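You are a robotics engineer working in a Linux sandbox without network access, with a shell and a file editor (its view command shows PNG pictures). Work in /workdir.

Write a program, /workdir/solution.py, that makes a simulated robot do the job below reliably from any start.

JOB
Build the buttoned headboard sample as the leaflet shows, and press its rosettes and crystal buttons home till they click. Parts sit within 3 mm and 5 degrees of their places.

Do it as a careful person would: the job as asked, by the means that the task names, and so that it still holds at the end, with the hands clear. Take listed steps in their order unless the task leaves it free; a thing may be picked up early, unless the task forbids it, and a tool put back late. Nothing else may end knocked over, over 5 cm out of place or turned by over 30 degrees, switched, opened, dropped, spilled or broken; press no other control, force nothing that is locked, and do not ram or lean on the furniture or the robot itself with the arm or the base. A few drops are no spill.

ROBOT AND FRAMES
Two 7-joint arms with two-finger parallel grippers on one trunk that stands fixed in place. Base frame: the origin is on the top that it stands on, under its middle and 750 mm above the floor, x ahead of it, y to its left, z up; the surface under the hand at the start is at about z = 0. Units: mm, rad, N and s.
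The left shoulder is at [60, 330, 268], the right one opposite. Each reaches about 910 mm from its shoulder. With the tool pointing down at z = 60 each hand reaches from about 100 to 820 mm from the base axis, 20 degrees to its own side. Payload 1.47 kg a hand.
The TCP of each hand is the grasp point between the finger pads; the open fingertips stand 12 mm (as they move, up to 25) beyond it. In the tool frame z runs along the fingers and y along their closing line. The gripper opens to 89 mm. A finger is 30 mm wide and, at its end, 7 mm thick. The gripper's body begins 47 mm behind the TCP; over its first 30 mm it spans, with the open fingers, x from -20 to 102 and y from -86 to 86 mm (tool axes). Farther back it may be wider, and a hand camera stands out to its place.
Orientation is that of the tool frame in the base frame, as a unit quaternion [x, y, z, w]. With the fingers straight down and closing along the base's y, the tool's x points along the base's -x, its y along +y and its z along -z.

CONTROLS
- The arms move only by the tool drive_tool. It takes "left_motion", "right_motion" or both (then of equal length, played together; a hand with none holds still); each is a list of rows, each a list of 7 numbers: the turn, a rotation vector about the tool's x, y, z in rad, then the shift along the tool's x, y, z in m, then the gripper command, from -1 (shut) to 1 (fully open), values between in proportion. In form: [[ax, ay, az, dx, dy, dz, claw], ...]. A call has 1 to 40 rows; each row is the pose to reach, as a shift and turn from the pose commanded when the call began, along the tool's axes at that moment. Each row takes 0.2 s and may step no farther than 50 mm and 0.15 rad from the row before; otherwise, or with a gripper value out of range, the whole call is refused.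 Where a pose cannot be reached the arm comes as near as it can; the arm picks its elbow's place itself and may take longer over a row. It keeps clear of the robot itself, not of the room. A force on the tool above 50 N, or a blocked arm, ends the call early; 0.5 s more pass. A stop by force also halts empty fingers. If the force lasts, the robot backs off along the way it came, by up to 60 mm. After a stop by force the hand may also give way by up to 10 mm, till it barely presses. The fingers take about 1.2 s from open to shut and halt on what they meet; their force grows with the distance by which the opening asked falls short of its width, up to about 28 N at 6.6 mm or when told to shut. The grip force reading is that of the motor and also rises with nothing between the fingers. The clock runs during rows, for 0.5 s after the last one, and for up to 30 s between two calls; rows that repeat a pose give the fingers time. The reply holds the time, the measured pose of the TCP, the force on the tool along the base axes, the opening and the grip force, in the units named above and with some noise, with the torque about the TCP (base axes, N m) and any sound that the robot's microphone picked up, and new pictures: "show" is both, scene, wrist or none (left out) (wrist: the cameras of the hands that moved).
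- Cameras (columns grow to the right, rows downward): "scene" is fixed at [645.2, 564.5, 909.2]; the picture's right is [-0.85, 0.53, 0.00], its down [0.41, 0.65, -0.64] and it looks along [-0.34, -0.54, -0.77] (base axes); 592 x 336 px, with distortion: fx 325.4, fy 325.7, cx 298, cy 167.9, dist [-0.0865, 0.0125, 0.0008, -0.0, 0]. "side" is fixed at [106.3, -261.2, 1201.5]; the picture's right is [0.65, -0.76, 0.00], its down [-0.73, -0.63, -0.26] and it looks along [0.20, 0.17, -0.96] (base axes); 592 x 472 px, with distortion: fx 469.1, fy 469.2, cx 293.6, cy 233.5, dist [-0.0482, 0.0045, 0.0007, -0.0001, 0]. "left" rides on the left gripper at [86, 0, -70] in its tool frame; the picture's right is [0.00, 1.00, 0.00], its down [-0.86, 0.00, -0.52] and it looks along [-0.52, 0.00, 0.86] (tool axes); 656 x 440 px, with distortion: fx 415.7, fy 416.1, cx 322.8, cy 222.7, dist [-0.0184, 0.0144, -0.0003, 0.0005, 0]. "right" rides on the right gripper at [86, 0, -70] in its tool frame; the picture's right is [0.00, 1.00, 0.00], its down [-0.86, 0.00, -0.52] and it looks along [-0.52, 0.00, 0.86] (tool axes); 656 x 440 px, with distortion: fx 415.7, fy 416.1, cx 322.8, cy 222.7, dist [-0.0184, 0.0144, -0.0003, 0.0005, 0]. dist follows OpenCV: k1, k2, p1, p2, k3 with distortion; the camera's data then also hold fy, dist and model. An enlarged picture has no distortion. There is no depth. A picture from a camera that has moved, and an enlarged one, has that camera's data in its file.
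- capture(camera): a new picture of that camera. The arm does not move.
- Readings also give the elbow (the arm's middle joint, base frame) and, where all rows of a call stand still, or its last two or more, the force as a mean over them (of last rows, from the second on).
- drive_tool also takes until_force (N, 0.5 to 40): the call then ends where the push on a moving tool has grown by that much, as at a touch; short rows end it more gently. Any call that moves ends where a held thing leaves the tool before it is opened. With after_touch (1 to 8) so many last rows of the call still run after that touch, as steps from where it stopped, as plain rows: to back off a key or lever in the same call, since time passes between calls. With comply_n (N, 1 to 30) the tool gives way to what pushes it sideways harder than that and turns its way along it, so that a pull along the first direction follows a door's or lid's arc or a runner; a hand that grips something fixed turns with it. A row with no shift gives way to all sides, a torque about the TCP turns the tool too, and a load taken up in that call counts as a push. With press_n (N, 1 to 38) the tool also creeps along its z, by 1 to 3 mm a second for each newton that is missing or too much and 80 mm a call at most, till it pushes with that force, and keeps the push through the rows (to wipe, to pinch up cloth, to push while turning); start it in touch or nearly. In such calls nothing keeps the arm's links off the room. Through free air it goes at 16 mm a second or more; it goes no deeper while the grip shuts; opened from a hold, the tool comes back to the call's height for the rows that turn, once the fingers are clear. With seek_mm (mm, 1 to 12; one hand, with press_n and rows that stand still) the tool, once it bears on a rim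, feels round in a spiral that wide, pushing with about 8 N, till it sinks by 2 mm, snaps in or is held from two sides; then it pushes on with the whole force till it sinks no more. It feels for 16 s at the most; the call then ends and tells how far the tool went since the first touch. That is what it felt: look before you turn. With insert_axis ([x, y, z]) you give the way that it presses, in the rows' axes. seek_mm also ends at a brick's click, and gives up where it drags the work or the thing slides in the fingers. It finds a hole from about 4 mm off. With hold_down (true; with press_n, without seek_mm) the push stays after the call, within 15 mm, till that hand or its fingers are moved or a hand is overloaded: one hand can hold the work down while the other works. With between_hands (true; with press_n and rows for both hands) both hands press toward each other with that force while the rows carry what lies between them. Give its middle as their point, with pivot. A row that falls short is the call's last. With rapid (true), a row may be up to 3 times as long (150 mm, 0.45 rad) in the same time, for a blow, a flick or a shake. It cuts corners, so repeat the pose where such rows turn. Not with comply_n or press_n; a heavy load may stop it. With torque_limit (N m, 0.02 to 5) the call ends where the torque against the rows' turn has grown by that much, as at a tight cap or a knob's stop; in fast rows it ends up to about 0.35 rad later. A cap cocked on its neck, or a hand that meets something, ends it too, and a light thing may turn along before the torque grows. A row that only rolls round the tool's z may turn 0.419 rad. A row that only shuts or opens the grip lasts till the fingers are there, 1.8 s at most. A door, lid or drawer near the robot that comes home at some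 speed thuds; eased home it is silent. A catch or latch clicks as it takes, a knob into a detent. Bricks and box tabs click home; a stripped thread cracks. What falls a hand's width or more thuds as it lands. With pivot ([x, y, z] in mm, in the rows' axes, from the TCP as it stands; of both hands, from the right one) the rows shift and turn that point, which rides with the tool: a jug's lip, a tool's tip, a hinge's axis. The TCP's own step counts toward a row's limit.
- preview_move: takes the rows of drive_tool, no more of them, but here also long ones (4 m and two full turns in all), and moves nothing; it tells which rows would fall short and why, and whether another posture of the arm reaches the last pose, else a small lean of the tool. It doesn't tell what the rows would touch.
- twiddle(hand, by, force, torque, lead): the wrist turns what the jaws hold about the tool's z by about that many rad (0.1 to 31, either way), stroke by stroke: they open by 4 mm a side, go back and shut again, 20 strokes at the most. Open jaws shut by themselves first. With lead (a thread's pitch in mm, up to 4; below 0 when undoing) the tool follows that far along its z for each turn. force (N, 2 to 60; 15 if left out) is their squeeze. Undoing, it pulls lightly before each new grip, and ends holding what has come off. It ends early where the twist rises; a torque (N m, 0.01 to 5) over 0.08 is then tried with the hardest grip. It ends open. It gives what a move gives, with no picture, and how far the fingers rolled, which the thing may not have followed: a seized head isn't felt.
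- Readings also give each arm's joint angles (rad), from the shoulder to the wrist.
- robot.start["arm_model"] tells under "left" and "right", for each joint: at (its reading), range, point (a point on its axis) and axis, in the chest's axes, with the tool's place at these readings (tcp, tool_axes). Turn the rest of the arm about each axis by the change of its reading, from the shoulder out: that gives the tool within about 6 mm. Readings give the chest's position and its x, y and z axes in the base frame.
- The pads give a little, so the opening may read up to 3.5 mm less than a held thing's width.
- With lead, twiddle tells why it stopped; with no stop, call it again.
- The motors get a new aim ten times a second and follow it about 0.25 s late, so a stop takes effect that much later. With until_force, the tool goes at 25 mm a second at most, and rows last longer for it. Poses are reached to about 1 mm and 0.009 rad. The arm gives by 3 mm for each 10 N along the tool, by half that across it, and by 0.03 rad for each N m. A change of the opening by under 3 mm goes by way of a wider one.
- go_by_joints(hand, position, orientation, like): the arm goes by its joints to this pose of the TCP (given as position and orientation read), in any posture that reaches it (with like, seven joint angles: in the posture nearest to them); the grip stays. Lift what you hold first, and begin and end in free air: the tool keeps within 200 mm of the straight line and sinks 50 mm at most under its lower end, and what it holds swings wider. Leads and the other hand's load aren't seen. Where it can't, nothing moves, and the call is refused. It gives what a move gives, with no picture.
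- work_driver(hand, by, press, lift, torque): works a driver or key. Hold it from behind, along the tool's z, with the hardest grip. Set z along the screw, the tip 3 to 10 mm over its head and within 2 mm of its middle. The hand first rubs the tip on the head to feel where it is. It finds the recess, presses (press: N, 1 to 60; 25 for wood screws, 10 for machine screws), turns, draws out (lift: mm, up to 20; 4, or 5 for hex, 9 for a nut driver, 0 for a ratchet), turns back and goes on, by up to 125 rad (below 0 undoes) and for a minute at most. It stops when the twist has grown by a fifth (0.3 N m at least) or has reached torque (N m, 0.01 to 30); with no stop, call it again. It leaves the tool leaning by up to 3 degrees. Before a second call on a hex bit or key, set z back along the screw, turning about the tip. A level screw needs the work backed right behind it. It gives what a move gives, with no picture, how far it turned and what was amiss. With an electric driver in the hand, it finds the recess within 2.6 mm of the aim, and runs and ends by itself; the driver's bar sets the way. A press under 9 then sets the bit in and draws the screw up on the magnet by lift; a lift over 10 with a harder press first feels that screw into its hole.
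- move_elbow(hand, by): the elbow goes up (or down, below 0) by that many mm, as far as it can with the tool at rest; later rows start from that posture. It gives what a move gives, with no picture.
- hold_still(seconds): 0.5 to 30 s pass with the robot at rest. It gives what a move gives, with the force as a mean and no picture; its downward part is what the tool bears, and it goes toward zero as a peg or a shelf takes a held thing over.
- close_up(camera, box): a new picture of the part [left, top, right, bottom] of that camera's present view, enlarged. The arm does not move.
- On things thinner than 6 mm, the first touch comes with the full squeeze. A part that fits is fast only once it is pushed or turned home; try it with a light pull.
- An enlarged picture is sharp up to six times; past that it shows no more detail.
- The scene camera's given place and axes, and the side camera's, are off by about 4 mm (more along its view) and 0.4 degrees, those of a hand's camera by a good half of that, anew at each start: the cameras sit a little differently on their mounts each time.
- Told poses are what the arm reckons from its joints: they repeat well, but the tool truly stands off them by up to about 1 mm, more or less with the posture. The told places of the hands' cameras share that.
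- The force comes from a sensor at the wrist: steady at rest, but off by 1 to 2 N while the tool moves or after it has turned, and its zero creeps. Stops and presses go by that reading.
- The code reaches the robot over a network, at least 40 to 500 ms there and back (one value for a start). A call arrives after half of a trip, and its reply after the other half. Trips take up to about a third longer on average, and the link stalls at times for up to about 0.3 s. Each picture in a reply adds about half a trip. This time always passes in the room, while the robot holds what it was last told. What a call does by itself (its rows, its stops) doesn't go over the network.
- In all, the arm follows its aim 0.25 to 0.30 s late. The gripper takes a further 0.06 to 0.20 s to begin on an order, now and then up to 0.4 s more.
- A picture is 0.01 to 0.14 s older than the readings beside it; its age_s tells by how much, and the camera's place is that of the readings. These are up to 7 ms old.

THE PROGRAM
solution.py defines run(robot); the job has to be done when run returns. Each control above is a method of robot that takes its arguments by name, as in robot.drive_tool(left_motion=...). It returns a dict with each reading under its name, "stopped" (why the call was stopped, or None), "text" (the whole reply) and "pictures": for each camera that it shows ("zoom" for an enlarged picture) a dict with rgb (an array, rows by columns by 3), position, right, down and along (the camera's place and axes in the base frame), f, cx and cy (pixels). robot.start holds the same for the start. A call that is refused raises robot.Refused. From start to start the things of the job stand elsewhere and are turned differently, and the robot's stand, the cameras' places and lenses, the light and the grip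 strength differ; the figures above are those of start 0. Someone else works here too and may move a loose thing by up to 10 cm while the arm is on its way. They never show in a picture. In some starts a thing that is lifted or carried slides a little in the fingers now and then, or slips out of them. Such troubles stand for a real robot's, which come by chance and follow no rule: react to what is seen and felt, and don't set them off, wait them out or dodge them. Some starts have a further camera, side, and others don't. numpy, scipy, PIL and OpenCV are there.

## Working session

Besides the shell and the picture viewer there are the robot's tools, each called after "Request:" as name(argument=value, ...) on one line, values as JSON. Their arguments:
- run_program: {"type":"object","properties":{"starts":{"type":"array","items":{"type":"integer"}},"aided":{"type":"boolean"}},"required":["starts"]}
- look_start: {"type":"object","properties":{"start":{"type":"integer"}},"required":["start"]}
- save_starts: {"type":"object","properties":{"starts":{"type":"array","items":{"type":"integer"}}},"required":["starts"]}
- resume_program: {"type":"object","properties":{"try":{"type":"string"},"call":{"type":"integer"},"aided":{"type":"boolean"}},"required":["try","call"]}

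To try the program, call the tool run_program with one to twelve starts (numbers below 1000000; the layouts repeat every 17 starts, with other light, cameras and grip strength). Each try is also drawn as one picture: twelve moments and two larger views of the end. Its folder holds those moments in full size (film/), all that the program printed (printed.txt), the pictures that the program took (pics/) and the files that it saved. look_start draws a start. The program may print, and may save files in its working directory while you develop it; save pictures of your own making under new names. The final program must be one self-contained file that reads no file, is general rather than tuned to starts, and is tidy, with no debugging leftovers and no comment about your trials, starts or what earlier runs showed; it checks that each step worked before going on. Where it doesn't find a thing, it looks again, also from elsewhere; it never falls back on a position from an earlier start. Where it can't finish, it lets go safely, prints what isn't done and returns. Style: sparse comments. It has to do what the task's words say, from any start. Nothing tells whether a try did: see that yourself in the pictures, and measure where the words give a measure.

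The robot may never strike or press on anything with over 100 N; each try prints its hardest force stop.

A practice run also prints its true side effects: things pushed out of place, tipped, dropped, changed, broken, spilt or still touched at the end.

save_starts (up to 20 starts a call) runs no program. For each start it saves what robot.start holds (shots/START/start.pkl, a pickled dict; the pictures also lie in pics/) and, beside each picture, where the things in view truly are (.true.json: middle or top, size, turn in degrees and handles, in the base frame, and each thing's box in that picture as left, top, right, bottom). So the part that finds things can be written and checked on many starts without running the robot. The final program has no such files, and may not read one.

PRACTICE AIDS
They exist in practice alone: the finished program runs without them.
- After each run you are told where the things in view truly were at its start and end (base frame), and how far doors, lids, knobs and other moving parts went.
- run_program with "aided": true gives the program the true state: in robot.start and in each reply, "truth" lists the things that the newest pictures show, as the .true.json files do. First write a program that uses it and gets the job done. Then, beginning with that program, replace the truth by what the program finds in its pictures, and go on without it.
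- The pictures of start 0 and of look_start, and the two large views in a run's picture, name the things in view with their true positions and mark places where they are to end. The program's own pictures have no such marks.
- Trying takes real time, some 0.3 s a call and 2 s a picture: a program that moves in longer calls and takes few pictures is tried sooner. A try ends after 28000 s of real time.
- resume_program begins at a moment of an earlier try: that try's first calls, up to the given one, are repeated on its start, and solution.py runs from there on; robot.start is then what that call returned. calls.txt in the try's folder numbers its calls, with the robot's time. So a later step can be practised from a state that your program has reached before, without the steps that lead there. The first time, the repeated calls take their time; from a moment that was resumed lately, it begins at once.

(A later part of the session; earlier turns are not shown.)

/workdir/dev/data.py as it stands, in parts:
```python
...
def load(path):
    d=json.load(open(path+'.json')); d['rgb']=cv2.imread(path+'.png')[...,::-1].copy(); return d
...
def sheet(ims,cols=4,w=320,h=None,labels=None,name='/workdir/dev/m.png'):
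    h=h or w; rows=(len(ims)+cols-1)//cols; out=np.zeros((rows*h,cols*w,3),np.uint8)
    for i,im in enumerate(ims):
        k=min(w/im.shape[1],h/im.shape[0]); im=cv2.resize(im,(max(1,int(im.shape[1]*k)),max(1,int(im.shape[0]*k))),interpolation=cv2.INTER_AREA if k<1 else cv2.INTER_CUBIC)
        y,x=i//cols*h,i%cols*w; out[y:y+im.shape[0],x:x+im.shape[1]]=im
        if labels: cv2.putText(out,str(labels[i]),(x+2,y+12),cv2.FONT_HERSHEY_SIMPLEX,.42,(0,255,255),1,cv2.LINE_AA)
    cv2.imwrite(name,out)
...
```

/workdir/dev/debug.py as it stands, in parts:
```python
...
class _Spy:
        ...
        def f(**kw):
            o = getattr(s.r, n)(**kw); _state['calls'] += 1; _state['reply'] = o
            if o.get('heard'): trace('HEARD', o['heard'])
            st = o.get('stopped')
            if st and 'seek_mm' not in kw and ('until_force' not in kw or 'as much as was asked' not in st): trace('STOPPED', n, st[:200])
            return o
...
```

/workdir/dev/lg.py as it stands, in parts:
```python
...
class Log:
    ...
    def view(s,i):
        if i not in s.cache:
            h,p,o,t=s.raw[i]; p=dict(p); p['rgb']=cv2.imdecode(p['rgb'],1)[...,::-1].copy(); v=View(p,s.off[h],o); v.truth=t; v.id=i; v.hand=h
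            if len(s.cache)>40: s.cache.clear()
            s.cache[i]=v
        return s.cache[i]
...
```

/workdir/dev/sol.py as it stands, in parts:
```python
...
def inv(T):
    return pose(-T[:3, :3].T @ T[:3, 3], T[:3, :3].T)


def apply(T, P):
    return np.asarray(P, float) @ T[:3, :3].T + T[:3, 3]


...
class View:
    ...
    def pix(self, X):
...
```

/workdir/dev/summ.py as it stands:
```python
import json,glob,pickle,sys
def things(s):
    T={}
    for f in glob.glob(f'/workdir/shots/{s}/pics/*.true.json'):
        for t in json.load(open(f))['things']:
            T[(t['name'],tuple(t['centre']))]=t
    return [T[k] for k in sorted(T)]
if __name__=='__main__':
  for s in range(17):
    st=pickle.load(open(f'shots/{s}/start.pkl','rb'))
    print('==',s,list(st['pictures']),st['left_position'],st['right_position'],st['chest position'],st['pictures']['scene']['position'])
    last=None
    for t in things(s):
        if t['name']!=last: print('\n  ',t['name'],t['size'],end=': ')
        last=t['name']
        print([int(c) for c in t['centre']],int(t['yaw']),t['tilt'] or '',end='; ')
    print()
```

Request:
run_program(starts=[0,7,9,11,4,6], aided=true)

```text
start 0: the program ran to its end; ended at 1127 s after 562 calls; force stops 0; side effects: none; picture: runs/018_start0/film.png
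truly, at the start (base frame, mm): plywood backboard middle [479.0, -83.0, 24.0], turned -89.0 degrees; short stile middle [442.0, -285.0, 9.0], turned -3.0 degrees; long rail middle [436.0, -424.0, 9.0], turned -1.0 degrees; short stile middle [427.0, -358.0, 9.0], turned 9.0 degrees; long rail middle [434.0, -528.0, 9.0], turned -171.0 degrees; pink velvet pad middle [347.0, 173.0, 13.0], turned -5.0 degrees; teal velvet pad middle [258.0, 198.0, 13.0], turned -2.0 degrees; teal velvet pad middle [444.0, 176.0, 13.0], turned -4.0 degrees; pink velvet pad middle [552.0, 171.0, 13.0], turned 2.0 degrees; corner rosette middle [367.0, 300.0, 9.0], turned -26.0 degrees; corner rosette middle [633.0, 211.0, 9.0], turned -122.0 degrees; corner rosette middle [450.0, 320.0, 9.0], turned 154.0 degrees; corner rosette middle [222.0, 374.0, 9.0], turned -35.0 degrees; crystal stud button middle [265.0, 74.0, 25.0], turned 54.0 degrees; crystal stud button middle [161.0, -13.0, 25.0], turned 102.0 degrees; crystal stud button middle [184.0, -280.0, 25.0], turned -139.0 degrees
truly, at the end (base frame, mm): plywood backboard middle [479.0, -83.0, 24.0], turned -89.0 degrees; short stile middle [442.0, -285.0, 9.0], turned -3.0 degrees; long rail middle [236.0, -470.0, 9.0], turned -127.0 degrees; short stile middle [504.0, -170.0, 27.0], turned 10.0 degrees; long rail middle [559.0, -104.0, 42.0], turned -82.0 degrees; pink velvet pad middle [374.0, 269.0, 13.0], turned -30.0 degrees; teal velvet pad middle [258.0, 198.0, 13.0], turned -2.0 degrees; teal velvet pad middle [406.0, -80.0, 31.0], turned -4.0 degrees; pink velvet pad middle [552.0, 171.0, 13.0], turned 2.0 degrees; corner rosette middle [617.0, 517.0, 9.0], turned -105.0 degrees; corner rosette middle [366.0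, 374.0, 9.0], turned 33.0 degrees; corner rosette middle [533.0, 278.0, 9.0], turned 155.0 degrees; corner rosette middle [222.0, 374.0, 9.0], turned -35.0 degrees; crystal stud button middle [595.0, 400.0, 23.0], turned 7.0 degrees; crystal stud button middle [430.0, -463.0, 23.0], turned 155.0 degrees; crystal stud button middle [184.0, -280.0, 25.0], turned -139.0 degrees

start 7: the program ran to its end; ended at 1385 s after 581 calls; force stops 0; side effects: none; picture: runs/018_start7/film.png
truly, at the start (base frame, mm): plywood backboard middle [450.0, 282.0, 24.0], turned -90.0 degrees; short stile middle [456.0, 81.0, 9.0], turned 9.0 degrees; long rail middle [408.0, -83.0, 9.0], turned -1.0 degrees; short stile middle [480.0, 5.0, 9.0], turned -1.0 degrees; long rail middle [420.0, -134.0, 9.0], turned 0.0 degrees; pink velvet pad middle [420.0, 548.0, 13.0], turned -8.0 degrees; teal velvet pad middle [283.0, 520.0, 13.0], turned 2.0 degrees; teal velvet pad middle [242.0, 722.0, 13.0], turned 102.0 degrees; pink velvet pad middle [646.0, 624.0, 13.0], turned -46.0 degrees; corner rosette middle [178.0, 411.0, 9.0], turned -39.0 degrees; corner rosette middle [479.0, 807.0, 9.0], turned 57.0 degrees; corner rosette middle [419.0, 679.0, 9.0], turned 134.0 degrees; corner rosette middle [504.0, 720.0, 9.0], turned 173.0 degrees; crystal stud button middle [254.0, 400.0, 25.0], turned -79.0 degrees; crystal stud button middle [164.0, 224.0, 25.0], turned 72.0 degrees; crystal stud button middle [189.0, 155.0, 25.0], turned 145.0 degrees
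truly, at the end (base frame, mm): plywood backboard middle [450.0, 282.0, 24.0], turned -90.0 degrees; short stile middle [456.0, 81.0, 9.0], turned 9.0 degrees; long rail middle [347.0, -40.0, 9.0], turned -164.0 degrees; short stile middle [458.0, 430.0, 27.0], turned -102.0 degrees; long rail middle [335.0, 337.0, 33.0], turned -131.0 degrees; pink velvet pad middle [420.0, 548.0, 13.0], turned -8.0 degrees; teal velvet pad middle [550.0, 360.0, 46.0], turned -24.0 degrees; teal velvet pad middle [242.0, 722.0, 13.0], turned 102.0 degrees; pink velvet pad middle [315.0, 665.0, 34.0], turned 23.0 degrees; corner rosette middle [333.0, 773.0, 14.0], turned 32.0 degrees; corner rosette middle [357.0, 596.0, 9.0], turned 84.0 degrees; corner rosette middle [559.0, -50.0, 9.0], turned 37.0 degrees; corner rosette middle [337.0, 707.0, 14.0], turned -109.0 degrees; crystal stud button middle [159.0, -73.0, 25.0], turned -29.0 degrees; crystal stud button middle [164.0, 224.0, 25.0], turned 72.0 degrees; crystal stud button middle [396.0, -276.0, 23.0], turned -149.0 degrees

start 9: the program ran to its end; ended at 1091 s after 564 calls; force stops 0; side effects: none; picture: runs/018_start9/film.png
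truly, at the start (base frame, mm): plywood backboard middle [456.0, -2.0, 24.0], turned -86.0 degrees; short stile middle [433.0, -204.0, 9.0], turned 2.0 degrees; long rail middle [477.0, -489.0, 9.0], turned -31.0 degrees; short stile middle [438.0, -263.0, 9.0], turned 1.0 degrees; long rail middle [418.0, -346.0, 9.0], turned -8.0 degrees; pink velvet pad middle [379.0, 260.0, 13.0], turned -2.0 degrees; teal velvet pad middle [197.0, 321.0, 13.0], turned -27.0 degrees; teal velvet pad middle [454.0, 275.0, 13.0], turned 0.0 degrees; pink velvet pad middle [598.0, 296.0, 13.0], turned 124.0 degrees; corner rosette middle [327.0, 447.0, 9.0], turned 118.0 degrees; corner rosette middle [495.0, 411.0, 9.0], turned 73.0 degrees; corner rosette middle [688.0, 418.0, 9.0], turned -23.0 degrees; corner rosette middle [526.0, 184.0, 9.0], turned -31.0 degrees; crystal stud button middle [311.0, 262.0, 25.0], turned -7.0 degrees; crystal stud button middle [222.0, 100.0, 25.0], turned 15.0 degrees; crystal stud button middle [221.0, -60.0, 25.0], turned 168.0 degrees
truly, at the end (base frame, mm): plywood backboard middle [457.0, -1.0, 24.0], turned -86.0 degrees; short stile middle [450.0, 128.0, 27.0], turned 3.0 degrees; long rail middle [556.0, 6.0, 27.0], turned 94.0 degrees; short stile middle [465.0, -130.0, 27.0], turned 4.0 degrees; long rail middle [359.0, -7.0, 27.0], turned 94.0 degrees; pink velvet pad middle [379.0, 260.0, 13.0], turned -2.0 degrees; teal velvet pad middle [197.0, 321.0, 13.0], turned -27.0 degrees; teal velvet pad middle [454.0, 275.0, 13.0], turned 0.0 degrees; pink velvet pad middle [441.0, 53.0, 46.0], turned -90.0 degrees; corner rosette middle [498.0, 12.0, 28.0], turned -135.0 degrees; corner rosette middle [526.0, -56.0, 27.0],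 turned -105.0 degrees; corner rosette middle [604.0, -41.0, 9.0], turned 2.0 degrees; corner rosette middle [528.0, -84.0, 27.0], turned 138.0 degrees; crystal stud button middle [311.0, 262.0, 25.0], turned -7.0 degrees; crystal stud button middle [222.0, 100.0, 25.0], turned 15.0 degrees; crystal stud button middle [221.0, -60.0, 25.0], turned 168.0 degrees

start 11: the program ran to its end; ended at 948 s after 476 calls; force stops 0; side effects: none; picture: runs/018_start11/film.png
truly, at the start (base frame, mm): plywood backboard middle [448.0, 198.0, 24.0], turned -92.0 degrees; short stile middle [459.0, -20.0, 9.0], turned 6.0 degrees; long rail middle [500.0, -98.0, 9.0], turned 4.0 degrees; short stile middle [146.0, 4.0, 9.0], turned 66.0 degrees; long rail middle [339.0, -220.0, 9.0], turned 180.0 degrees; pink velvet pad middle [198.0, 458.0, 13.0], turned 88.0 degrees; teal velvet pad middle [243.0, 644.0, 13.0], turned -35.0 degrees; teal velvet pad middle [454.0, 475.0, 13.0], turned 0.0 degrees; pink velvet pad middle [648.0, 510.0, 13.0], turned -107.0 degrees; corner rosette middle [613.0, 619.0, 9.0], turned -24.0 degrees; corner rosette middle [508.0, 637.0, 9.0], turned -65.0 degrees; corner rosette middle [350.0, 456.0, 9.0], turned -2.0 degrees; corner rosette middle [372.0, 643.0, 9.0], turned 97.0 degrees; crystal stud button middle [330.0, 505.0, 25.0], turned 21.0 degrees; crystal stud button middle [202.0, 207.0, 25.0], turned 171.0 degrees; crystal stud button middle [153.0, 226.0, 25.0], turned 82.0 degrees
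truly, at the end (base frame, mm): plywood backboard middle [447.0, 198.0, 24.0], turned -92.0 degrees; short stile middle [443.0, 70.0, 27.0], turned -2.0 degrees; long rail middle [545.0, 196.0, 27.0], turned 88.0 degrees; short stile middle [451.0, 327.0, 27.0], turned 178.0 degrees; long rail middle [347.0, 202.0, 27.0], turned -92.0 degrees; pink velvet pad middle [198.0, 458.0, 13.0], turned 88.0 degrees; teal velvet pad middle [243.0, 644.0, 13.0], turned -35.0 degrees; teal velvet pad middle [403.0, 555.0, 13.0], turned 2.0 degrees; pink velvet pad middle [509.0, 157.0, 45.0], turned -95.0 degrees; corner rosette middle [465.0, 223.0, 27.0], turned -170.0 degrees; corner rosette middle [495.0, 251.0, 28.0], turned -76.0 degrees; corner rosette middle [545.0, -28.0, 9.0], turned -95.0 degrees; corner rosette middle [407.0, 245.0, 27.0], turned 30.0 degrees; crystal stud button middle [330.0, 505.0, 25.0], turned 21.0 degrees; crystal stud button middle [202.0, 207.0, 25.0], turned 171.0 degrees; crystal stud button middle [153.0, 226.0, 25.0], turned 82.0 degrees

start 4: the program ran to its end; ended at 1293 s after 672 calls; force stops 0; side effects: none; picture: runs/018_start4/film.png
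truly, at the start (base frame, mm): plywood backboard middle [454.0, 7.0, 24.0], turned -95.0 degrees; short stile middle [441.0, -196.0, 9.0], turned -6.0 degrees; long rail middle [431.0, -330.0, 9.0], turned -178.0 degrees; short stile middle [466.0, -263.0, 9.0], turned -2.0 degrees; long rail middle [452.0, -389.0, 9.0], turned 2.0 degrees; pink velvet pad middle [364.0, 305.0, 13.0], turned -6.0 degrees; teal velvet pad middle [187.0, 209.0, 13.0], turned -12.0 degrees; teal velvet pad middle [509.0, 263.0, 13.0], turned 175.0 degrees; pink velvet pad middle [656.0, 305.0, 13.0], turned 174.0 degrees; corner rosette middle [446.0, 456.0, 9.0], turned -20.0 degrees; corner rosette middle [555.0, 424.0, 9.0], turned -35.0 degrees; corner rosette middle [278.0, 272.0, 9.0], turned 20.0 degrees; corner rosette middle [317.0, 529.0, 9.0], turned -75.0 degrees; crystal stud button middle [288.0, 141.0, 31.0], turned 89.0 degrees; crystal stud button middle [172.0, -91.0, 25.0], turned -177.0 degrees; crystal stud button middle [215.0, -140.0, 25.0], turned 4.0 degrees
truly, at the end (base frame, mm): plywood backboard middle [453.0, 7.0, 24.0], turned -95.0 degrees; short stile middle [441.0, -122.0, 27.0], turned -5.0 degrees; long rail middle [355.0, 16.0, 27.0], turned -95.0 degrees; short stile middle [465.0, 136.0, 27.0], turned -5.0 degrees; long rail middle [552.0, -2.0, 27.0], turned 85.0 degrees; pink velvet pad middle [462.0, 91.0, 31.0], turned -95.0 degrees; teal velvet pad middle [451.0, -21.0, 31.0], turned -95.0 degrees; teal velvet pad middle [457.0, 35.0, 31.0], turned 85.0 degrees; pink velvet pad middle [446.0, -78.0, 31.0], turned 85.0 degrees; corner rosette middle [540.0, -130.0, 45.0], turned 128.0 degrees; corner rosette middle [564.0, 126.0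, 45.0], turned -9.0 degrees; corner rosette middle [342.0, -112.0, 45.0], turned -135.0 degrees; corner rosette middle [366.0, 145.0, 45.0], turned -111.0 degrees; crystal stud button middle [525.0, 40.0, 68.0], turned 43.0 degrees; crystal stud button middle [140.0, 45.0, 10.0], turned 54.0 degrees; crystal stud button middle [468.0, 53.0, 59.0], turned 46.0 degrees

start 6: the program ran to its end; ended at 1555 s after 651 calls; force stops 0; side effects: none; picture: runs/018_start6/film.png
truly, at the start (base frame, mm): plywood backboard middle [468.0, 5.0, 24.0], turned -95.0 degrees; short stile middle [445.0, -193.0, 9.0], turned -6.0 degrees; long rail middle [310.0, -324.0, 9.0], turned 175.0 degrees; short stile middle [445.0, -258.0, 9.0], turned 0.0 degrees; long rail middle [470.0, -418.0, 9.0], turned -14.0 degrees; pink velvet pad middle [373.0, 259.0, 13.0], turned 4.0 degrees; teal velvet pad middle [283.0, 283.0, 13.0], turned -4.0 degrees; teal velvet pad middle [472.0, 290.0, 13.0], turned 1.0 degrees; pink velvet pad middle [409.0, 451.0, 13.0], turned -104.0 degrees; corner rosette middle [598.0, 236.0, 9.0], turned 152.0 degrees; corner rosette middle [238.0, 449.0, 9.0], turned -121.0 degrees; corner rosette middle [549.0, 399.0, 9.0], turned 55.0 degrees; corner rosette middle [605.0, 384.0, 9.0], turned -5.0 degrees; crystal stud button middle [143.0, 189.0, 25.0], turned -10.0 degrees; crystal stud button middle [197.0, 201.0, 25.0], turned -24.0 degrees; crystal stud button middle [282.0, 137.0, 31.0], turned 86.0 degrees
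truly, at the end (base frame, mm): plywood backboard middle [468.0, 5.0, 24.0], turned -95.0 degrees; short stile middle [479.0, 135.0, 27.0], turned -5.0 degrees; long rail middle [369.0, 14.0, 27.0], turned -95.0 degrees; short stile middle [458.0, -123.0, 27.0], turned -5.0 degrees; long rail middle [567.0, -2.0, 27.0], turned 85.0 degrees; pink velvet pad middle [462.0, -79.0, 31.0], turned 85.0 degrees; teal velvet pad middle [467.0, -23.0, 31.0], turned -95.0 degrees; teal velvet pad middle [471.0, 34.0, 31.0], turned 85.0 degrees; pink velvet pad middle [476.0, 90.0, 31.0], turned -95.0 degrees; corner rosette middle [556.0, -131.0, 45.0], turned -60.0 degrees; corner rosette middle [359.0, -115.0, 45.0], turned -4.0 degrees; corner rosette middle [380.0, 142.0, 45.0], turned 20.0 degrees; corner rosette middle [578.0, 126.0, 45.0], turned -136.0 degrees; crystal stud button middle [143.0, 189.0, 25.0], turned -10.0 degrees; crystal stud button middle [197.0, 201.0, 25.0], turned -24.0 degrees; crystal stud button middle [423.0, 279.0, 10.0], turned -114.0 degrees
```

```bash
cd /workdir; for s in 0 7 9 11 4 6; do echo == $s; grep -E 'DROP|setback|SETBACK|HEARD.*thud|STOPPED|cpu' runs/018_start$s/trace.txt | grep -v HEARD | cut -c1-330; done
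```

```text
== 0
[102] DROP stile [ 506.9 -142.4] truth [{'name': 'short stile', 'centre': [504.0, -170.0, 27.0], 'size': [230.0, 32.0, 18.0], 'yaw': 10.0, 'tilt': 0, 'foot_top_z': [18.0, 36.0]}] found []
[140] DROP rail [ 265.  -445.2] truth [{'name': 'long rail', 'centre': [236.0, -470.0, 9.0], 'size': [290.0, 32.0, 18.0], 'yaw': -127.0, 'tilt': 0, 'foot_top_z': [0.0, 18.0]}] found [(array([ 235.6, -469.7,    9. ]), np.float64(0.71))]
[172] DROP rosette [421.6 394.1] truth [{'name': 'corner rosette', 'centre': [366.0, 374.0, 9.0], 'size': [28.0, 28.0, 18.0], 'yaw': 33.0, 'tilt': 0, 'foot_top_z': [0.0, 18.0]}] found [(array([366.2, 373.9,   9. ]), np.float64(0.66)), (array([466.7, 543. ,   9. ]), np.float64(0.22)), (array([512.5, 544.7,   9. ]), np.float64(0.2
[205] DROP rosette [470.1 374.6] truth [{'name': 'corner rosette', 'centre': [617.0, 517.0, 9.0], 'size': [28.0, 28.0, 18.0], 'yaw': -105.0, 'tilt': 180, 'foot_top_z': [0.0, 18.0]}] found [(array([620.1, 515.1,   9. ]), np.float64(0.37)), (array([678.4, 534.2,   9. ]), np.float64(0.23)), (array([467.1, 544.9,   9. ]), np.float64
[220] setback the rosette isn't where it was
[233] DROP rosette [451.3 320.5] truth [{'name': 'corner rosette', 'centre': [533.0, 278.0, 9.0], 'size': [28.0, 28.0, 18.0], 'yaw': 155.0, 'tilt': 0, 'foot_top_z': [0.0, 18.0]}] found [(array([532.7, 277.7,   9. ]), np.float64(0.71)), (array([537.5, 541.7,   9. ]), np.float64(0.25)), (array([606.9, 541.1,   9. ]), np.float64(0.
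[245] setback the rosette isn't where it was
[257] DROP rosette [450.3 320. ] truth [] found [(array([508.9, 545.2,   9. ]), np.float64(0.22)), (array([408.9, 545. ,   9. ]), np.float64(0.21)), (array([459.2, 545.3,   9. ]), np.float64(0.2))]
[288] DROP pink pad [330.  280.9] truth [{'name': 'pink velvet pad', 'centre': [374.0, 269.0, 13.0], 'size': [56.0, 164.0, 25.0], 'yaw': -30.0, 'tilt': 0, 'foot_top_z': [0.0, 25.0]}] found [(array([373.9, 269.7,  12.5]), np.float64(0.85))]
[319] DROP button [515.1 357.6] truth [{'name': 'crystal stud button', 'centre': [595.0, 400.0, 23.0], 'size': [30.0, 29.0, 49.0], 'yaw': 7.0, 'tilt': 147, 'foot_top_z': [-7.0, 54.0]}] found [(array([589.9, 396.9,  14.2]), np.float64(0.11))]
[352] DROP button [504.7 336.6] truth [] found [(array([483.9, 385.2,  14.2]), np.float64(0.38)), (array([624.4, 140.8,  14.2]), np.float64(0.11))]
[385] DROP button [322.9  97.7] truth [] found [(array([352.1, 104.8,  14.2]), np.float64(0.33))]
[418] DROP button [ 470.6 -438.2] truth [{'name': 'crystal stud button', 'centre': [430.0, -464.0, 23.0], 'size': [30.0, 29.0, 49.0], 'yaw': 155.0, 'tilt': 147, 'foot_top_z': [-6.0, 53.0]}] found [(array([ 426.7, -469.1,   14.2]), np.float64(0.33))]
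[451] DROP button [ 470.7 -419.6] truth [] found [(array([ 559.2, -349.7,   14.2]), np.float64(0.3))]
[485] DROP button [ 400.1 -414.8] truth [] found [(array([ 367.5, -391.7,   14.2]), np.float64(0.23)), (array([ 551.2, -340.2,   14.2]), np.float64(0.11))]
[522] DROP rail [ 542.8 -188.9] truth [{'name': 'long rail', 'centre': [559.0, -104.0, 42.0], 'size': [290.0, 32.0, 18.0], 'yaw': -82.0, 'tilt': 8, 'foot_top_z': [14.0, 70.0]}] found []
[553] DROP teal pad [437.9 -58.2] truth [{'name': 'teal velvet pad', 'centre': [406.0, -80.0, 31.0], 'size': [56.0, 164.0, 25.0], 'yaw': -4.0, 'tilt': 0, 'foot_top_z': [18.0, 43.0]}] found []
cpu 100
== 7
[102] DROP stile [475.4 384.8] truth [{'name': 'short stile', 'centre': [458.0, 430.0, 27.0], 'size': [230.0, 32.0, 18.0], 'yaw': -102.0, 'tilt': 9, 'foot_top_z': [0.0, 53.0]}] found [(array([465.7, 440. ,   9. ]), np.float64(0.2))]
[137] DROP rail [317.8 -44.1] truth [{'name': 'long rail', 'centre': [347.0, -40.0, 9.0], 'size': [290.0, 32.0, 18.0], 'yaw': -164.0, 'tilt': 0, 'foot_top_z': [0.0, 18.0]}] found [(array([347.2, -40.4,   9. ]), np.float64(0.75))]
[173] DROP rosette [537.2  -6.2] truth [{'name': 'corner rosette', 'centre': [559.0, -50.0, 9.0], 'size': [28.0, 28.0, 18.0], 'yaw': 37.0, 'tilt': 0, 'foot_top_z': [0.0, 18.0]}] found [(array([559.1, -49.6,   9. ]), np.float64(0.63))]
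[206] DROP rosette [396.3 741.4] truth [{'name': 'corner rosette', 'centre': [337.0, 706.0, 14.0], 'size': [28.0, 28.0, 18.0], 'yaw': -108.0, 'tilt': 120, 'foot_top_z': [-5.0, 34.0]}] found [(array([336.8, 705.6,   9. ]), np.float64(0.34)), (array([256.9, 907.5,   9. ]), np.float64(0.33)), (array([371.8, 904.6,   9. ]), np.float
[239] DROP rosette [359.6 641.1] truth [{'name': 'corner rosette', 'centre': [354.0, 594.0, 9.0], 'size': [28.0, 28.0, 18.0], 'yaw': 86.0, 'tilt': 180, 'foot_top_z': [0.0, 18.0]}] found [(array([355.3, 595.6,   9. ]), np.float64(0.44))]
[271] DROP rosette [427.5 692.6] truth [{'name': 'corner rosette', 'centre': [333.0, 773.0, 14.0], 'size': [28.0, 28.0, 18.0], 'yaw': 32.0, 'tilt': 85, 'foot_top_z': [-5.0, 33.0]}] found [(array([270.2, 917. ,   9. ]), np.float64(0.34)), (array([350.5, 907.6,   9. ]), np.float64(0.32)), (array([334.1, 774.6,   9. ]), np.float64(
[303] DROP pink pad [278.9 651.7] truth [{'name': 'pink velvet pad', 'centre': [315.0, 665.0, 34.0], 'size': [56.0, 164.0, 25.0], 'yaw': 23.0, 'tilt': 6, 'foot_top_z': [14.0, 53.0]}] found [(array([316.5, 652.1,  12.5]), np.float64(0.32))]
[334] DROP button [482.9 716.9] truth [] found [(array([540.1, 694.7,  14.2]), np.float64(0.32))]
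[365] DROP button [506.  585.7] truth [] found [(array([475. , 649.5,  14.2]), np.float64(0.33)), (array([487.6, 440.9,  14.2]), np.float64(0.26)), (array([557.2, 676.3,  14.2]), np.float64(0.23))]
[400] DROP button [437.3 -71.9] truth [] found [(array([545.6, -88.5,  14.2]), np.float64(0.29)), (array([219.4, -73.9,  14.2]), np.float64(0.17))]
[431] DROP button [ 369. -194.] truth [{'name': 'crystal stud button', 'centre': [395.0, -277.0, 23.0], 'size': [30.0, 29.0, 49.0], 'yaw': -150.0, 'tilt': 147, 'foot_top_z': [-9.0, 55.0]}] found [(array([ 546.2, -103.1,   14.2]), np.float64(0.26)), (array([ 398.4, -289.4,   14.2]), np.float64(0.22)), (array([548.5, -79.2,  14.2]
[468] DROP button [231.8  12.9] truth [{'name': 'crystal stud button', 'centre': [159.0, -73.0, 25.0], 'size': [30.0, 29.0, 49.0], 'yaw': -29.0, 'tilt': 180, 'foot_top_z': [0.0, 49.0]}] found [(array([157.1, -71.1,  14.2]), np.float64(0.32)), (array([ 43.7, -29.9,  40.2]), np.float64(0.21))]
[501] DROP button [490.2 715.6] truth [] found [(array([570.5, 736.3,  14.2]), np.float64(0.37)), (array([549.3, 683.9,  14.2]), np.float64(0.22)), (array([469.6, 659.1,  14.2]), np.float64(0.14))]
[538] DROP rail [353.4 383.6] truth [{'name': 'long rail', 'centre': [335.0, 337.0, 33.0], 'size': [290.0, 32.0, 18.0], 'yaw': -131.0, 'tilt': 4, 'foot_top_z': [17.0, 49.0]}] found []
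[571] DROP teal pad [512.7 355.9] truth [{'name': 'teal velvet pad', 'centre': [550.0, 360.0, 46.0], 'size': [56.0, 164.0, 25.0], 'yaw': -24.0, 'tilt': 44, 'foot_top_z': [17.0, 74.0]}] found []
cpu 124
== 9
[415] DROP rosette [534.  -51.2] truth [{'name': 'corner rosette', 'centre': [528.0, -84.0, 27.0], 'size': [28.0, 28.0, 18.0], 'yaw': 138.0, 'tilt': 0, 'foot_top_z': [18.0, 36.0]}] found []
[448] DROP rosette [534.1  98.2] truth [{'name': 'corner rosette', 'centre': [500.0, 8.0, 28.0], 'size': [28.0, 28.0, 18.0], 'yaw': -128.0, 'tilt': 161, 'foot_top_z': [13.0, 42.0]}] found []
[483] DROP rosette [ 460.5 -113.3] truth [{'name': 'corner rosette', 'centre': [604.0, -41.0, 9.0], 'size': [28.0, 28.0, 18.0], 'yaw': 2.0, 'tilt': 0, 'foot_top_z': [0.0, 18.0]}] found [(array([603.4, -40.8,   9. ]), np.float64(0.67))]
[519] DROP rosette [516.4 -44.8] truth [{'name': 'corner rosette', 'centre': [526.0, -56.0, 27.0], 'size': [28.0, 28.0, 18.0], 'yaw': -105.0, 'tilt': 180, 'foot_top_z': [18.0, 36.0]}] found [(array([ 300. , -125.3,    9. ]), np.float64(0.11))]
[555] DROP pink pad [408.4  70.4] truth [{'name': 'pink velvet pad', 'centre': [441.0, 53.0, 46.0], 'size': [56.0, 164.0, 25.0], 'yaw': -90.0, 'tilt': 16, 'foot_top_z': [18.0, 75.0]}] found []
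cpu 48
== 11
[299] DROP rosette [371.6 199.7] truth [{'name': 'corner rosette', 'centre': [407.0, 245.0, 27.0], 'size': [28.0, 28.0, 18.0], 'yaw': 30.0, 'tilt': 0, 'foot_top_z': [18.0, 36.0]}] found []
[331] DROP rosette [527.7  82.9] truth [{'name': 'corner rosette', 'centre': [545.0, -28.0, 9.0], 'size': [28.0, 28.0, 18.0], 'yaw': -95.0, 'tilt': 0, 'foot_top_z': [0.0, 18.0]}] found [(array([544.4, -28.7,   9. ]), np.float64(0.57))]
[367] DROP rosette [419.8 201.2] truth [{'name': 'corner rosette', 'centre': [495.0, 251.0, 28.0], 'size': [28.0, 28.0, 18.0], 'yaw': -76.0, 'tilt': 161, 'foot_top_z': [14.0, 41.0]}] found [(array([298.9,  91.6,   9. ]), np.float64(0.11)), (array([300.1, 219.5,   9. ]), np.float64(0.1))]
[402] DROP rosette [504.9 239.7] truth [{'name': 'corner rosette', 'centre': [465.0, 223.0, 27.0], 'size': [28.0, 28.0, 18.0], 'yaw': -170.0, 'tilt': 0, 'foot_top_z': [18.0, 36.0]}] found []
[439] DROP pink pad [539.4 117.4] truth [{'name': 'pink velvet pad', 'centre': [509.0, 157.0, 45.0], 'size': [56.0, 164.0, 25.0], 'yaw': -95.0, 'tilt': 11, 'foot_top_z': [18.0, 73.0]}] found []
[454] setback the teal pad isn't where it was
[467] DROP teal pad [453.5 428.8] truth [{'name': 'teal velvet pad', 'centre': [403.0, 555.0, 13.0], 'size': [56.0, 164.0, 25.0], 'yaw': 2.0, 'tilt': 0, 'foot_top_z': [0.0, 25.0]}] found [(array([402.5, 553.6,  12.5]), np.float64(0.77))]
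cpu 51
== 4
[488] DROP button [541.8   1.5] truth [{'name': 'crystal stud button', 'centre': [525.0, 40.0, 68.0], 'size': [30.0, 29.0, 49.0], 'yaw': 43.0, 'tilt': 180, 'foot_top_z': [43.0, 92.0]}] found [(array([531.3,  41.3,  40.2]), np.float64(0.31)), (array([ 326. , -124.9,   14.2]), np.float64(0.14))]
[523] DROP button [436.2  87.6] truth [] found [(array([320.6,  18.5,  14.2]), np.float64(0.37)), (array([536.5,  37.6,  40.2]), np.float64(0.11))]
[558] DROP button [546.5 -35.9] truth [] found [(array([536.2, -54. ,  40.2]), np.float64(0.32)), (array([529. ,  51.8,  40.2]), np.float64(0.21))]
[593] DROP button [380.3  13.5] truth [] found [(array([325.1,  71.4,  14.2]), np.float64(0.42)), (array([327.9,  40.9,  14.2]), np.float64(0.22)), (array([318.3,   3.8,  14.2]), np.float64(0.14))]
[614] setback no free way
[626] DROP button [158.7  36.9] truth [{'name': 'crystal stud button', 'centre': [140.0, 45.0, 10.0], 'size': [30.0, 29.0, 49.0], 'yaw': 54.0, 'tilt': 71, 'foot_top_z': [-17.0, 38.0]}] found [(array([132.9,  48.9,  14.2]), np.float64(0.34)), (array([328.7,  43.7,  40.2]), np.float64(0.18)), (array([323.1,  -4.8,  40.2]), np.floa
[661] DROP button [456.   52.7] truth [{'name': 'crystal stud button', 'centre': [468.0, 53.0, 59.0], 'size': [30.0, 29.0, 49.0], 'yaw': 46.0, 'tilt': 118, 'foot_top_z': [31.0, 88.0]}] found [(array([328.2,  23.8,  14.2]), np.float64(0.2)), (array([336.3,  79.7,  14.2]), np.float64(0.17)), (array([473.5,  60.5,  40.2]), np.float
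cpu 77
== 6
[446] DROP button [473.  -34.8] truth [] found [(array([485.4, -45.2,  46.2]), np.float64(0.22))]
[484] DROP button [499.1  49.4] truth [] found [(array([607.1,  74.7,  14.2]), np.float64(0.4)), (array([288.4, 143.2,  46.2]), np.float64(0.19))]
[525] DROP button [387.1 104.7] truth [{'name': 'crystal stud button', 'centre': [423.0, 279.0, 10.0], 'size': [30.0, 29.0, 49.0], 'yaw': -114.0, 'tilt': 71, 'foot_top_z': [-14.0, 35.0]}] found [(array([422.6, 264. ,  14.2]), np.float64(0.32)), (array([178. , 185.5,  14.2]), np.float64(0.15)), (array([596.9,  35.5,  46.2]), np.f
[564] DROP button [ 515.8 -115.4] truth [] found [(array([511.4, -81.9,  40.2]), np.float64(0.31))]
[600] DROP button [521.4  12.4] truth [] found [(array([607.7,  68.2,  14.2]), np.float64(0.21)), (array([423.7, 242.7,  40.2]), np.float64(0.21)), (array([507.9,  27.3,  40.2]), np.float64(0.19))]
[640] DROP button [458.7  30. ] truth [] found [(array([481.9,  59. ,  46.2]), np.float64(0.35)), (array([507.2,  26.2,  40.2]), np.float64(0.27)), (array([405.3, 249. ,  40.2]), np.float64(0.22))]
cpu 197
```

```bash
cd /workdir; cat dev/lg.py; cat dev/data.py
```

```text
"""lg.py RUN call [call...] [-k zoom] [-full]: overlays of the logged fits"""
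from data import *
import sol
class Log:
    def __init__(s,run):
        s.raw,s.off,s.fits=pickle.load(open(f'/workdir/runs/{run}/log.pkl','rb')); s.cache={}
    def view(s,i):
        if i not in s.cache:
            h,p,o,t=s.raw[i]; p=dict(p); p['rgb']=cv2.imdecode(p['rgb'],1)[...,::-1].copy(); v=View(p,s.off[h],o); v.truth=t; v.id=i; v.hand=h
            if len(s.cache)>40: s.cache.clear()
            s.cache[i]=v
        return s.cache[i]
    def cases(s,who=None,kind=None,calls=None):
        for c,w,ids,parts,span,others,frame,out in s.fits:
            if (who and w not in who) or (kind and kind not in parts[0][0]) or (calls and c not in calls): continue
            P=[Part(k,T) for k,T in parts]; O=[next((p for p in P if p.kind==k and np.allclose(p.T,T)),None) or Part(k,T) for k,T in others]
            yield c,w,[s.view(i) for i in ids],P,span,O,frame,out
if __name__=='__main__':
    L=Log(sys.argv[1]); calls=[int(a) for a in sys.argv[2:] if a.isdigit()]; ims=[]; lab=[]; full='-full' in sys.argv
    for c in calls:
        cs=list(L.cases(calls=[c]))
        if not cs: ims.append(L.view(c).rgb[...,::-1]); lab.append(c)
        for c,w,V,P,span,O,frame,(D,q,n) in cs:
            if w=='track' and '-track' not in sys.argv: continue
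            M={p:Part(p.kind,D@p.T) for p in P}
            ims.append(overlay(V[-1],list(M.values()),[M.get(o,o) for o in O],k=2 if full else 4,crop=not full)); lab.append(f'{c} {w} {q:.2f}')
    n=len(ims); cols=min(n,2 if full or n==4 else 3); w=750 if full else 480
    sheet(ims,cols,w,int(w*.68) if full else w,lab)
import os; os.environ["OMP_NUM_THREADS"]=os.environ["OPENBLAS_NUM_THREADS"]="1"
import glob,json,pickle,sys,cv2,numpy as np
sys.path.insert(0,'/workdir/dev')
from sol import *
from summ import things
np.set_printoptions(precision=2,suppress=True,linewidth=170)
KIND={'plywood backboard':'board','short stile':'stile','long rail':'rail','pink velvet pad':'pink pad','teal velvet pad':'teal pad','corner rosette':'rosette','crystal stud button':'button'}
def load(path):
    d=json.load(open(path+'.json')); d['rgb']=cv2.imread(path+'.png')[...,::-1].copy(); return d
def views(run,opening=2.2):
    out=[]; off={'left':np.eye(4),'right':np.eye(4)}
    for f in sorted(glob.glob(f'/workdir/runs/{run}/pics/*.png')):
        n=f.split('/')[-1]
        if n.startswith('000') or n[4:-4] not in off: continue
        v=View(load(f[:-4]),off[n[4:-4]],opening); v.name=n[:-4]; v.hand=n[4:-4]; out.append(v)
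    return out
def truth(s):
    out=[]
    for t in things(s%17):
        k=KIND.get(t['name'])
        if k is None: print('unknown',t['name']); continue
        c=t['centre']; out.append((k,np.array(c,float),t['yaw'],t['tilt'],t['size']))
    return out
def tparts(s):
    out=[]
    for k,c,yaw,tilt,size in truth(s):
        a=np.radians(yaw)+(PI/2 if k=='board' or 'pad' in k else 0)
        out.append(Part(k,flat(c[0],c[1],(c[2]-25 if k=='button' else 0),a)))
    return out
def overlay(v,parts,others=(),k=2,crop=False,pad=25):
    im=cv2.resize(v.rgb[...,::-1],None,fx=k,fy=k,interpolation=cv2.INTER_CUBIC).copy(); U=[]
    for p in parts:
        P,n=outline(v,p,others); uv=v.pix(P); U.append(uv)
        for u in uv: cv2.circle(im,tuple(np.round(((u+.5)*k-.5)*16).astype(int)),12,(0,255,0),-1,cv2.LINE_AA,4)
    if crop:
        U=np.vstack(U)
        if not len(U): return np.zeros((10,10,3),np.uint8)
        a=np.maximum((U.min(0)-pad)*k,0).astype(int); b=((U.max(0)+pad)*k).astype(int); im=im[a[1]:b[1],a[0]:b[0]]
    return im
def sheet(ims,cols=4,w=320,h=None,labels=None,name='/workdir/dev/m.png'):
    h=h or w; rows=(len(ims)+cols-1)//cols; out=np.zeros((rows*h,cols*w,3),np.uint8)
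    for i,im in enumerate(ims):
        k=min(w/im.shape[1],h/im.shape[0]); im=cv2.resize(im,(max(1,int(im.shape[1]*k)),max(1,int(im.shape[0]*k))),interpolation=cv2.INTER_AREA if k<1 else cv2.INTER_CUBIC)
        y,x=i//cols*h,i%cols*w; out[y:y+im.shape[0],x:x+im.shape[1]]=im
        if labels: cv2.putText(out,str(labels[i]),(x+2,y+12),cv2.FONT_HERSHEY_SIMPLEX,.42,(0,255,255),1,cv2.LINE_AA)
    cv2.imwrite(name,out)
def calibrated(s,run='009'):
    V=views(f'{run}_start{s}'); b=[p for p in tparts(s) if p.kind=='board'][0]
    for h in ('left','right'):
        C=[v for v in V if v.hand==h][-3:]; seen=[]
        for v in C:
            D,q,n=fit([v],[b],(8,8,0,0,0,.04)); p=Part('board',D@b.T)
            D,q,n=fit([v],[p],(3,3,4,.01,.01,.01)); p=Part('board',D@p.T)
            X=np.array([(x,y,18) for x,y in SOCKETS+DOWELS]); uv=v.pix(apply(p.T,X)); ok=sample(v.clear,uv)[:,0]>.99
            seen.append((v,X[ok],uv[ok],q))
        def res(x):
            C[0].offset[:]=twist(x[:6]); T=b.T@flat(x[6],x[7],0,x[8])
            return np.concatenate([(v.pix(apply(T,X))-uv).ravel() for v,X,uv,q in seen]+[x[:3]/10,x[3:6]/.02])
        x=least_squares(res,np.zeros(9),x_scale=[1,1,1,.003,.003,.003,1,1,.01]).x; res(x)
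    for v in V: v.__dict__.pop('clear',None)
    return V,Part('board',b.T@flat(x[6],x[7],0,x[8]))
cv2.setNumThreads(1)
def mosaic(V,lo,hi,z=12,res=1.5,parts=(),fn=lambda v:v.rgb[...,::-1]):
    X,Y=np.meshgrid(np.arange(hi[0],lo[0],-res),np.arange(hi[1],lo[1],-res),indexing='ij'); G=np.dstack([X,Y,X*0+z])
    best=np.zeros(X.shape); im=np.zeros(X.shape+(3,),np.uint8)
    for v in V:
        uv=v.pix(G); d=np.linalg.norm(G-v.T[:3,3],axis=2); w=(sample(v.clear,uv)>.99)*(v.T[2,3]/d)*(apply(inv(v.T),G)[...,2]>50)
        m=w>best; a=sample(np.ascontiguousarray(fn(v)),uv); im[m]=a[m] if a.ndim==3 else (a[m]*255)[:,None]; best[m]=w[m]
    for p in parts:
        P=apply(p.T,p.shape.points); uv=np.c_[(hi[1]-P[:,1])/res,(hi[0]-P[:,0])/res].astype(np.float32)
        cv2.polylines(im,[np.round(cv2.convexHull(uv)).astype(np.int32)],True,(0,255,0),1)
    return im
```

```bash
cd /workdir/dev; cat > drops.py <<'E'
from lg import *
def drops(run):
    L=Log(run); return L,pickle.load(open(f'/workdir/runs/{run}/drops.pkl','rb'))
def crop(v,at,r,k=4):
    uv=v.pix(at); px=r*v.f[0]/max(50,apply(inv(v.T),at)[2]); n=int(2*px)
    return cv2.getRectSubPix(np.ascontiguousarray(v.rgb[...,::-1]),(n,n),tuple(map(float,uv)))
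if __name__=='__main__':
    kind=sys.argv[1]; r=float(sys.argv[2]); ims=[]; lab=[]
    for s in sys.argv[3:]:
        L,D=drops(f'018_start{s}')
        for i,(k,p,t,at,sv,near,known,area) in enumerate(D):
            if kind in k:
                for j in near[:4]: ims.append(crop(L.view(j),np.array(at,float),r)); lab.append(f"{s}.{i} {t[0]['tilt'] if t else '?'} v{j}")
    sheet(ims,8,190,190,lab)
E
python drops.py button 45 0 7
```

```text
(no output)
```

View /workdir/dev/m.png

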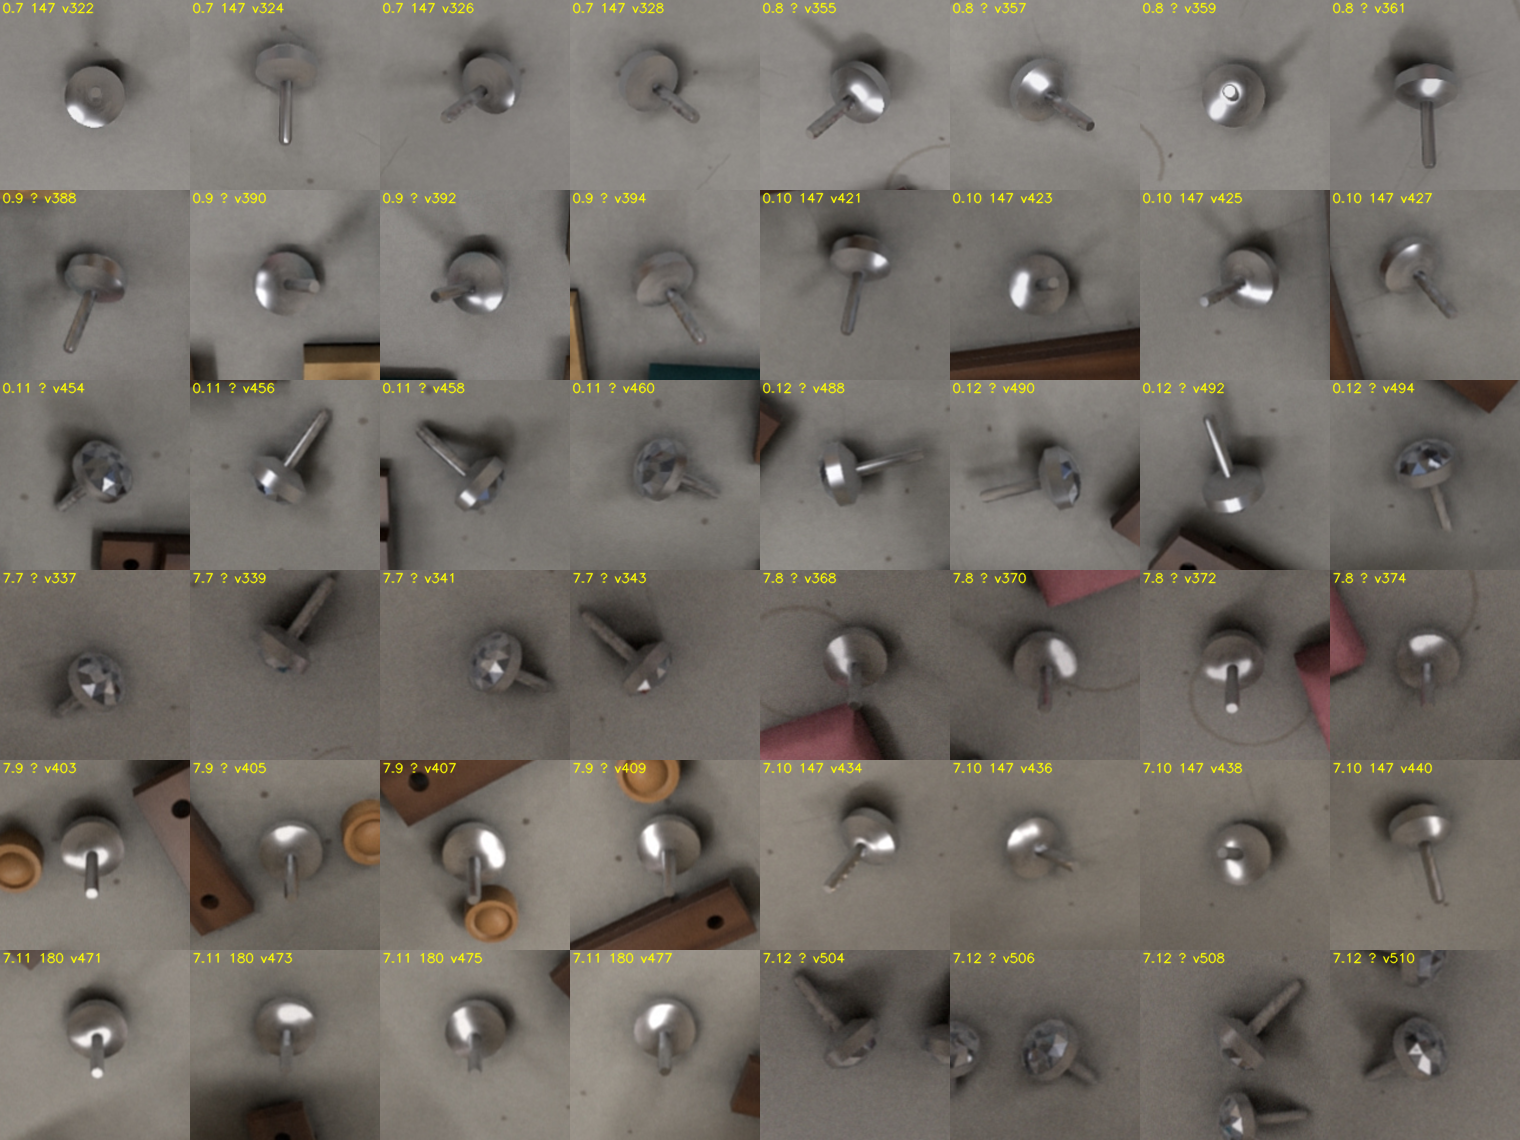

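```bash
cd /workdir/dev; python drops.py button 45 4 6; cp m.png m2.png; python drops.py rosette 40 0 7 9 11
```

```text
(no output)
```

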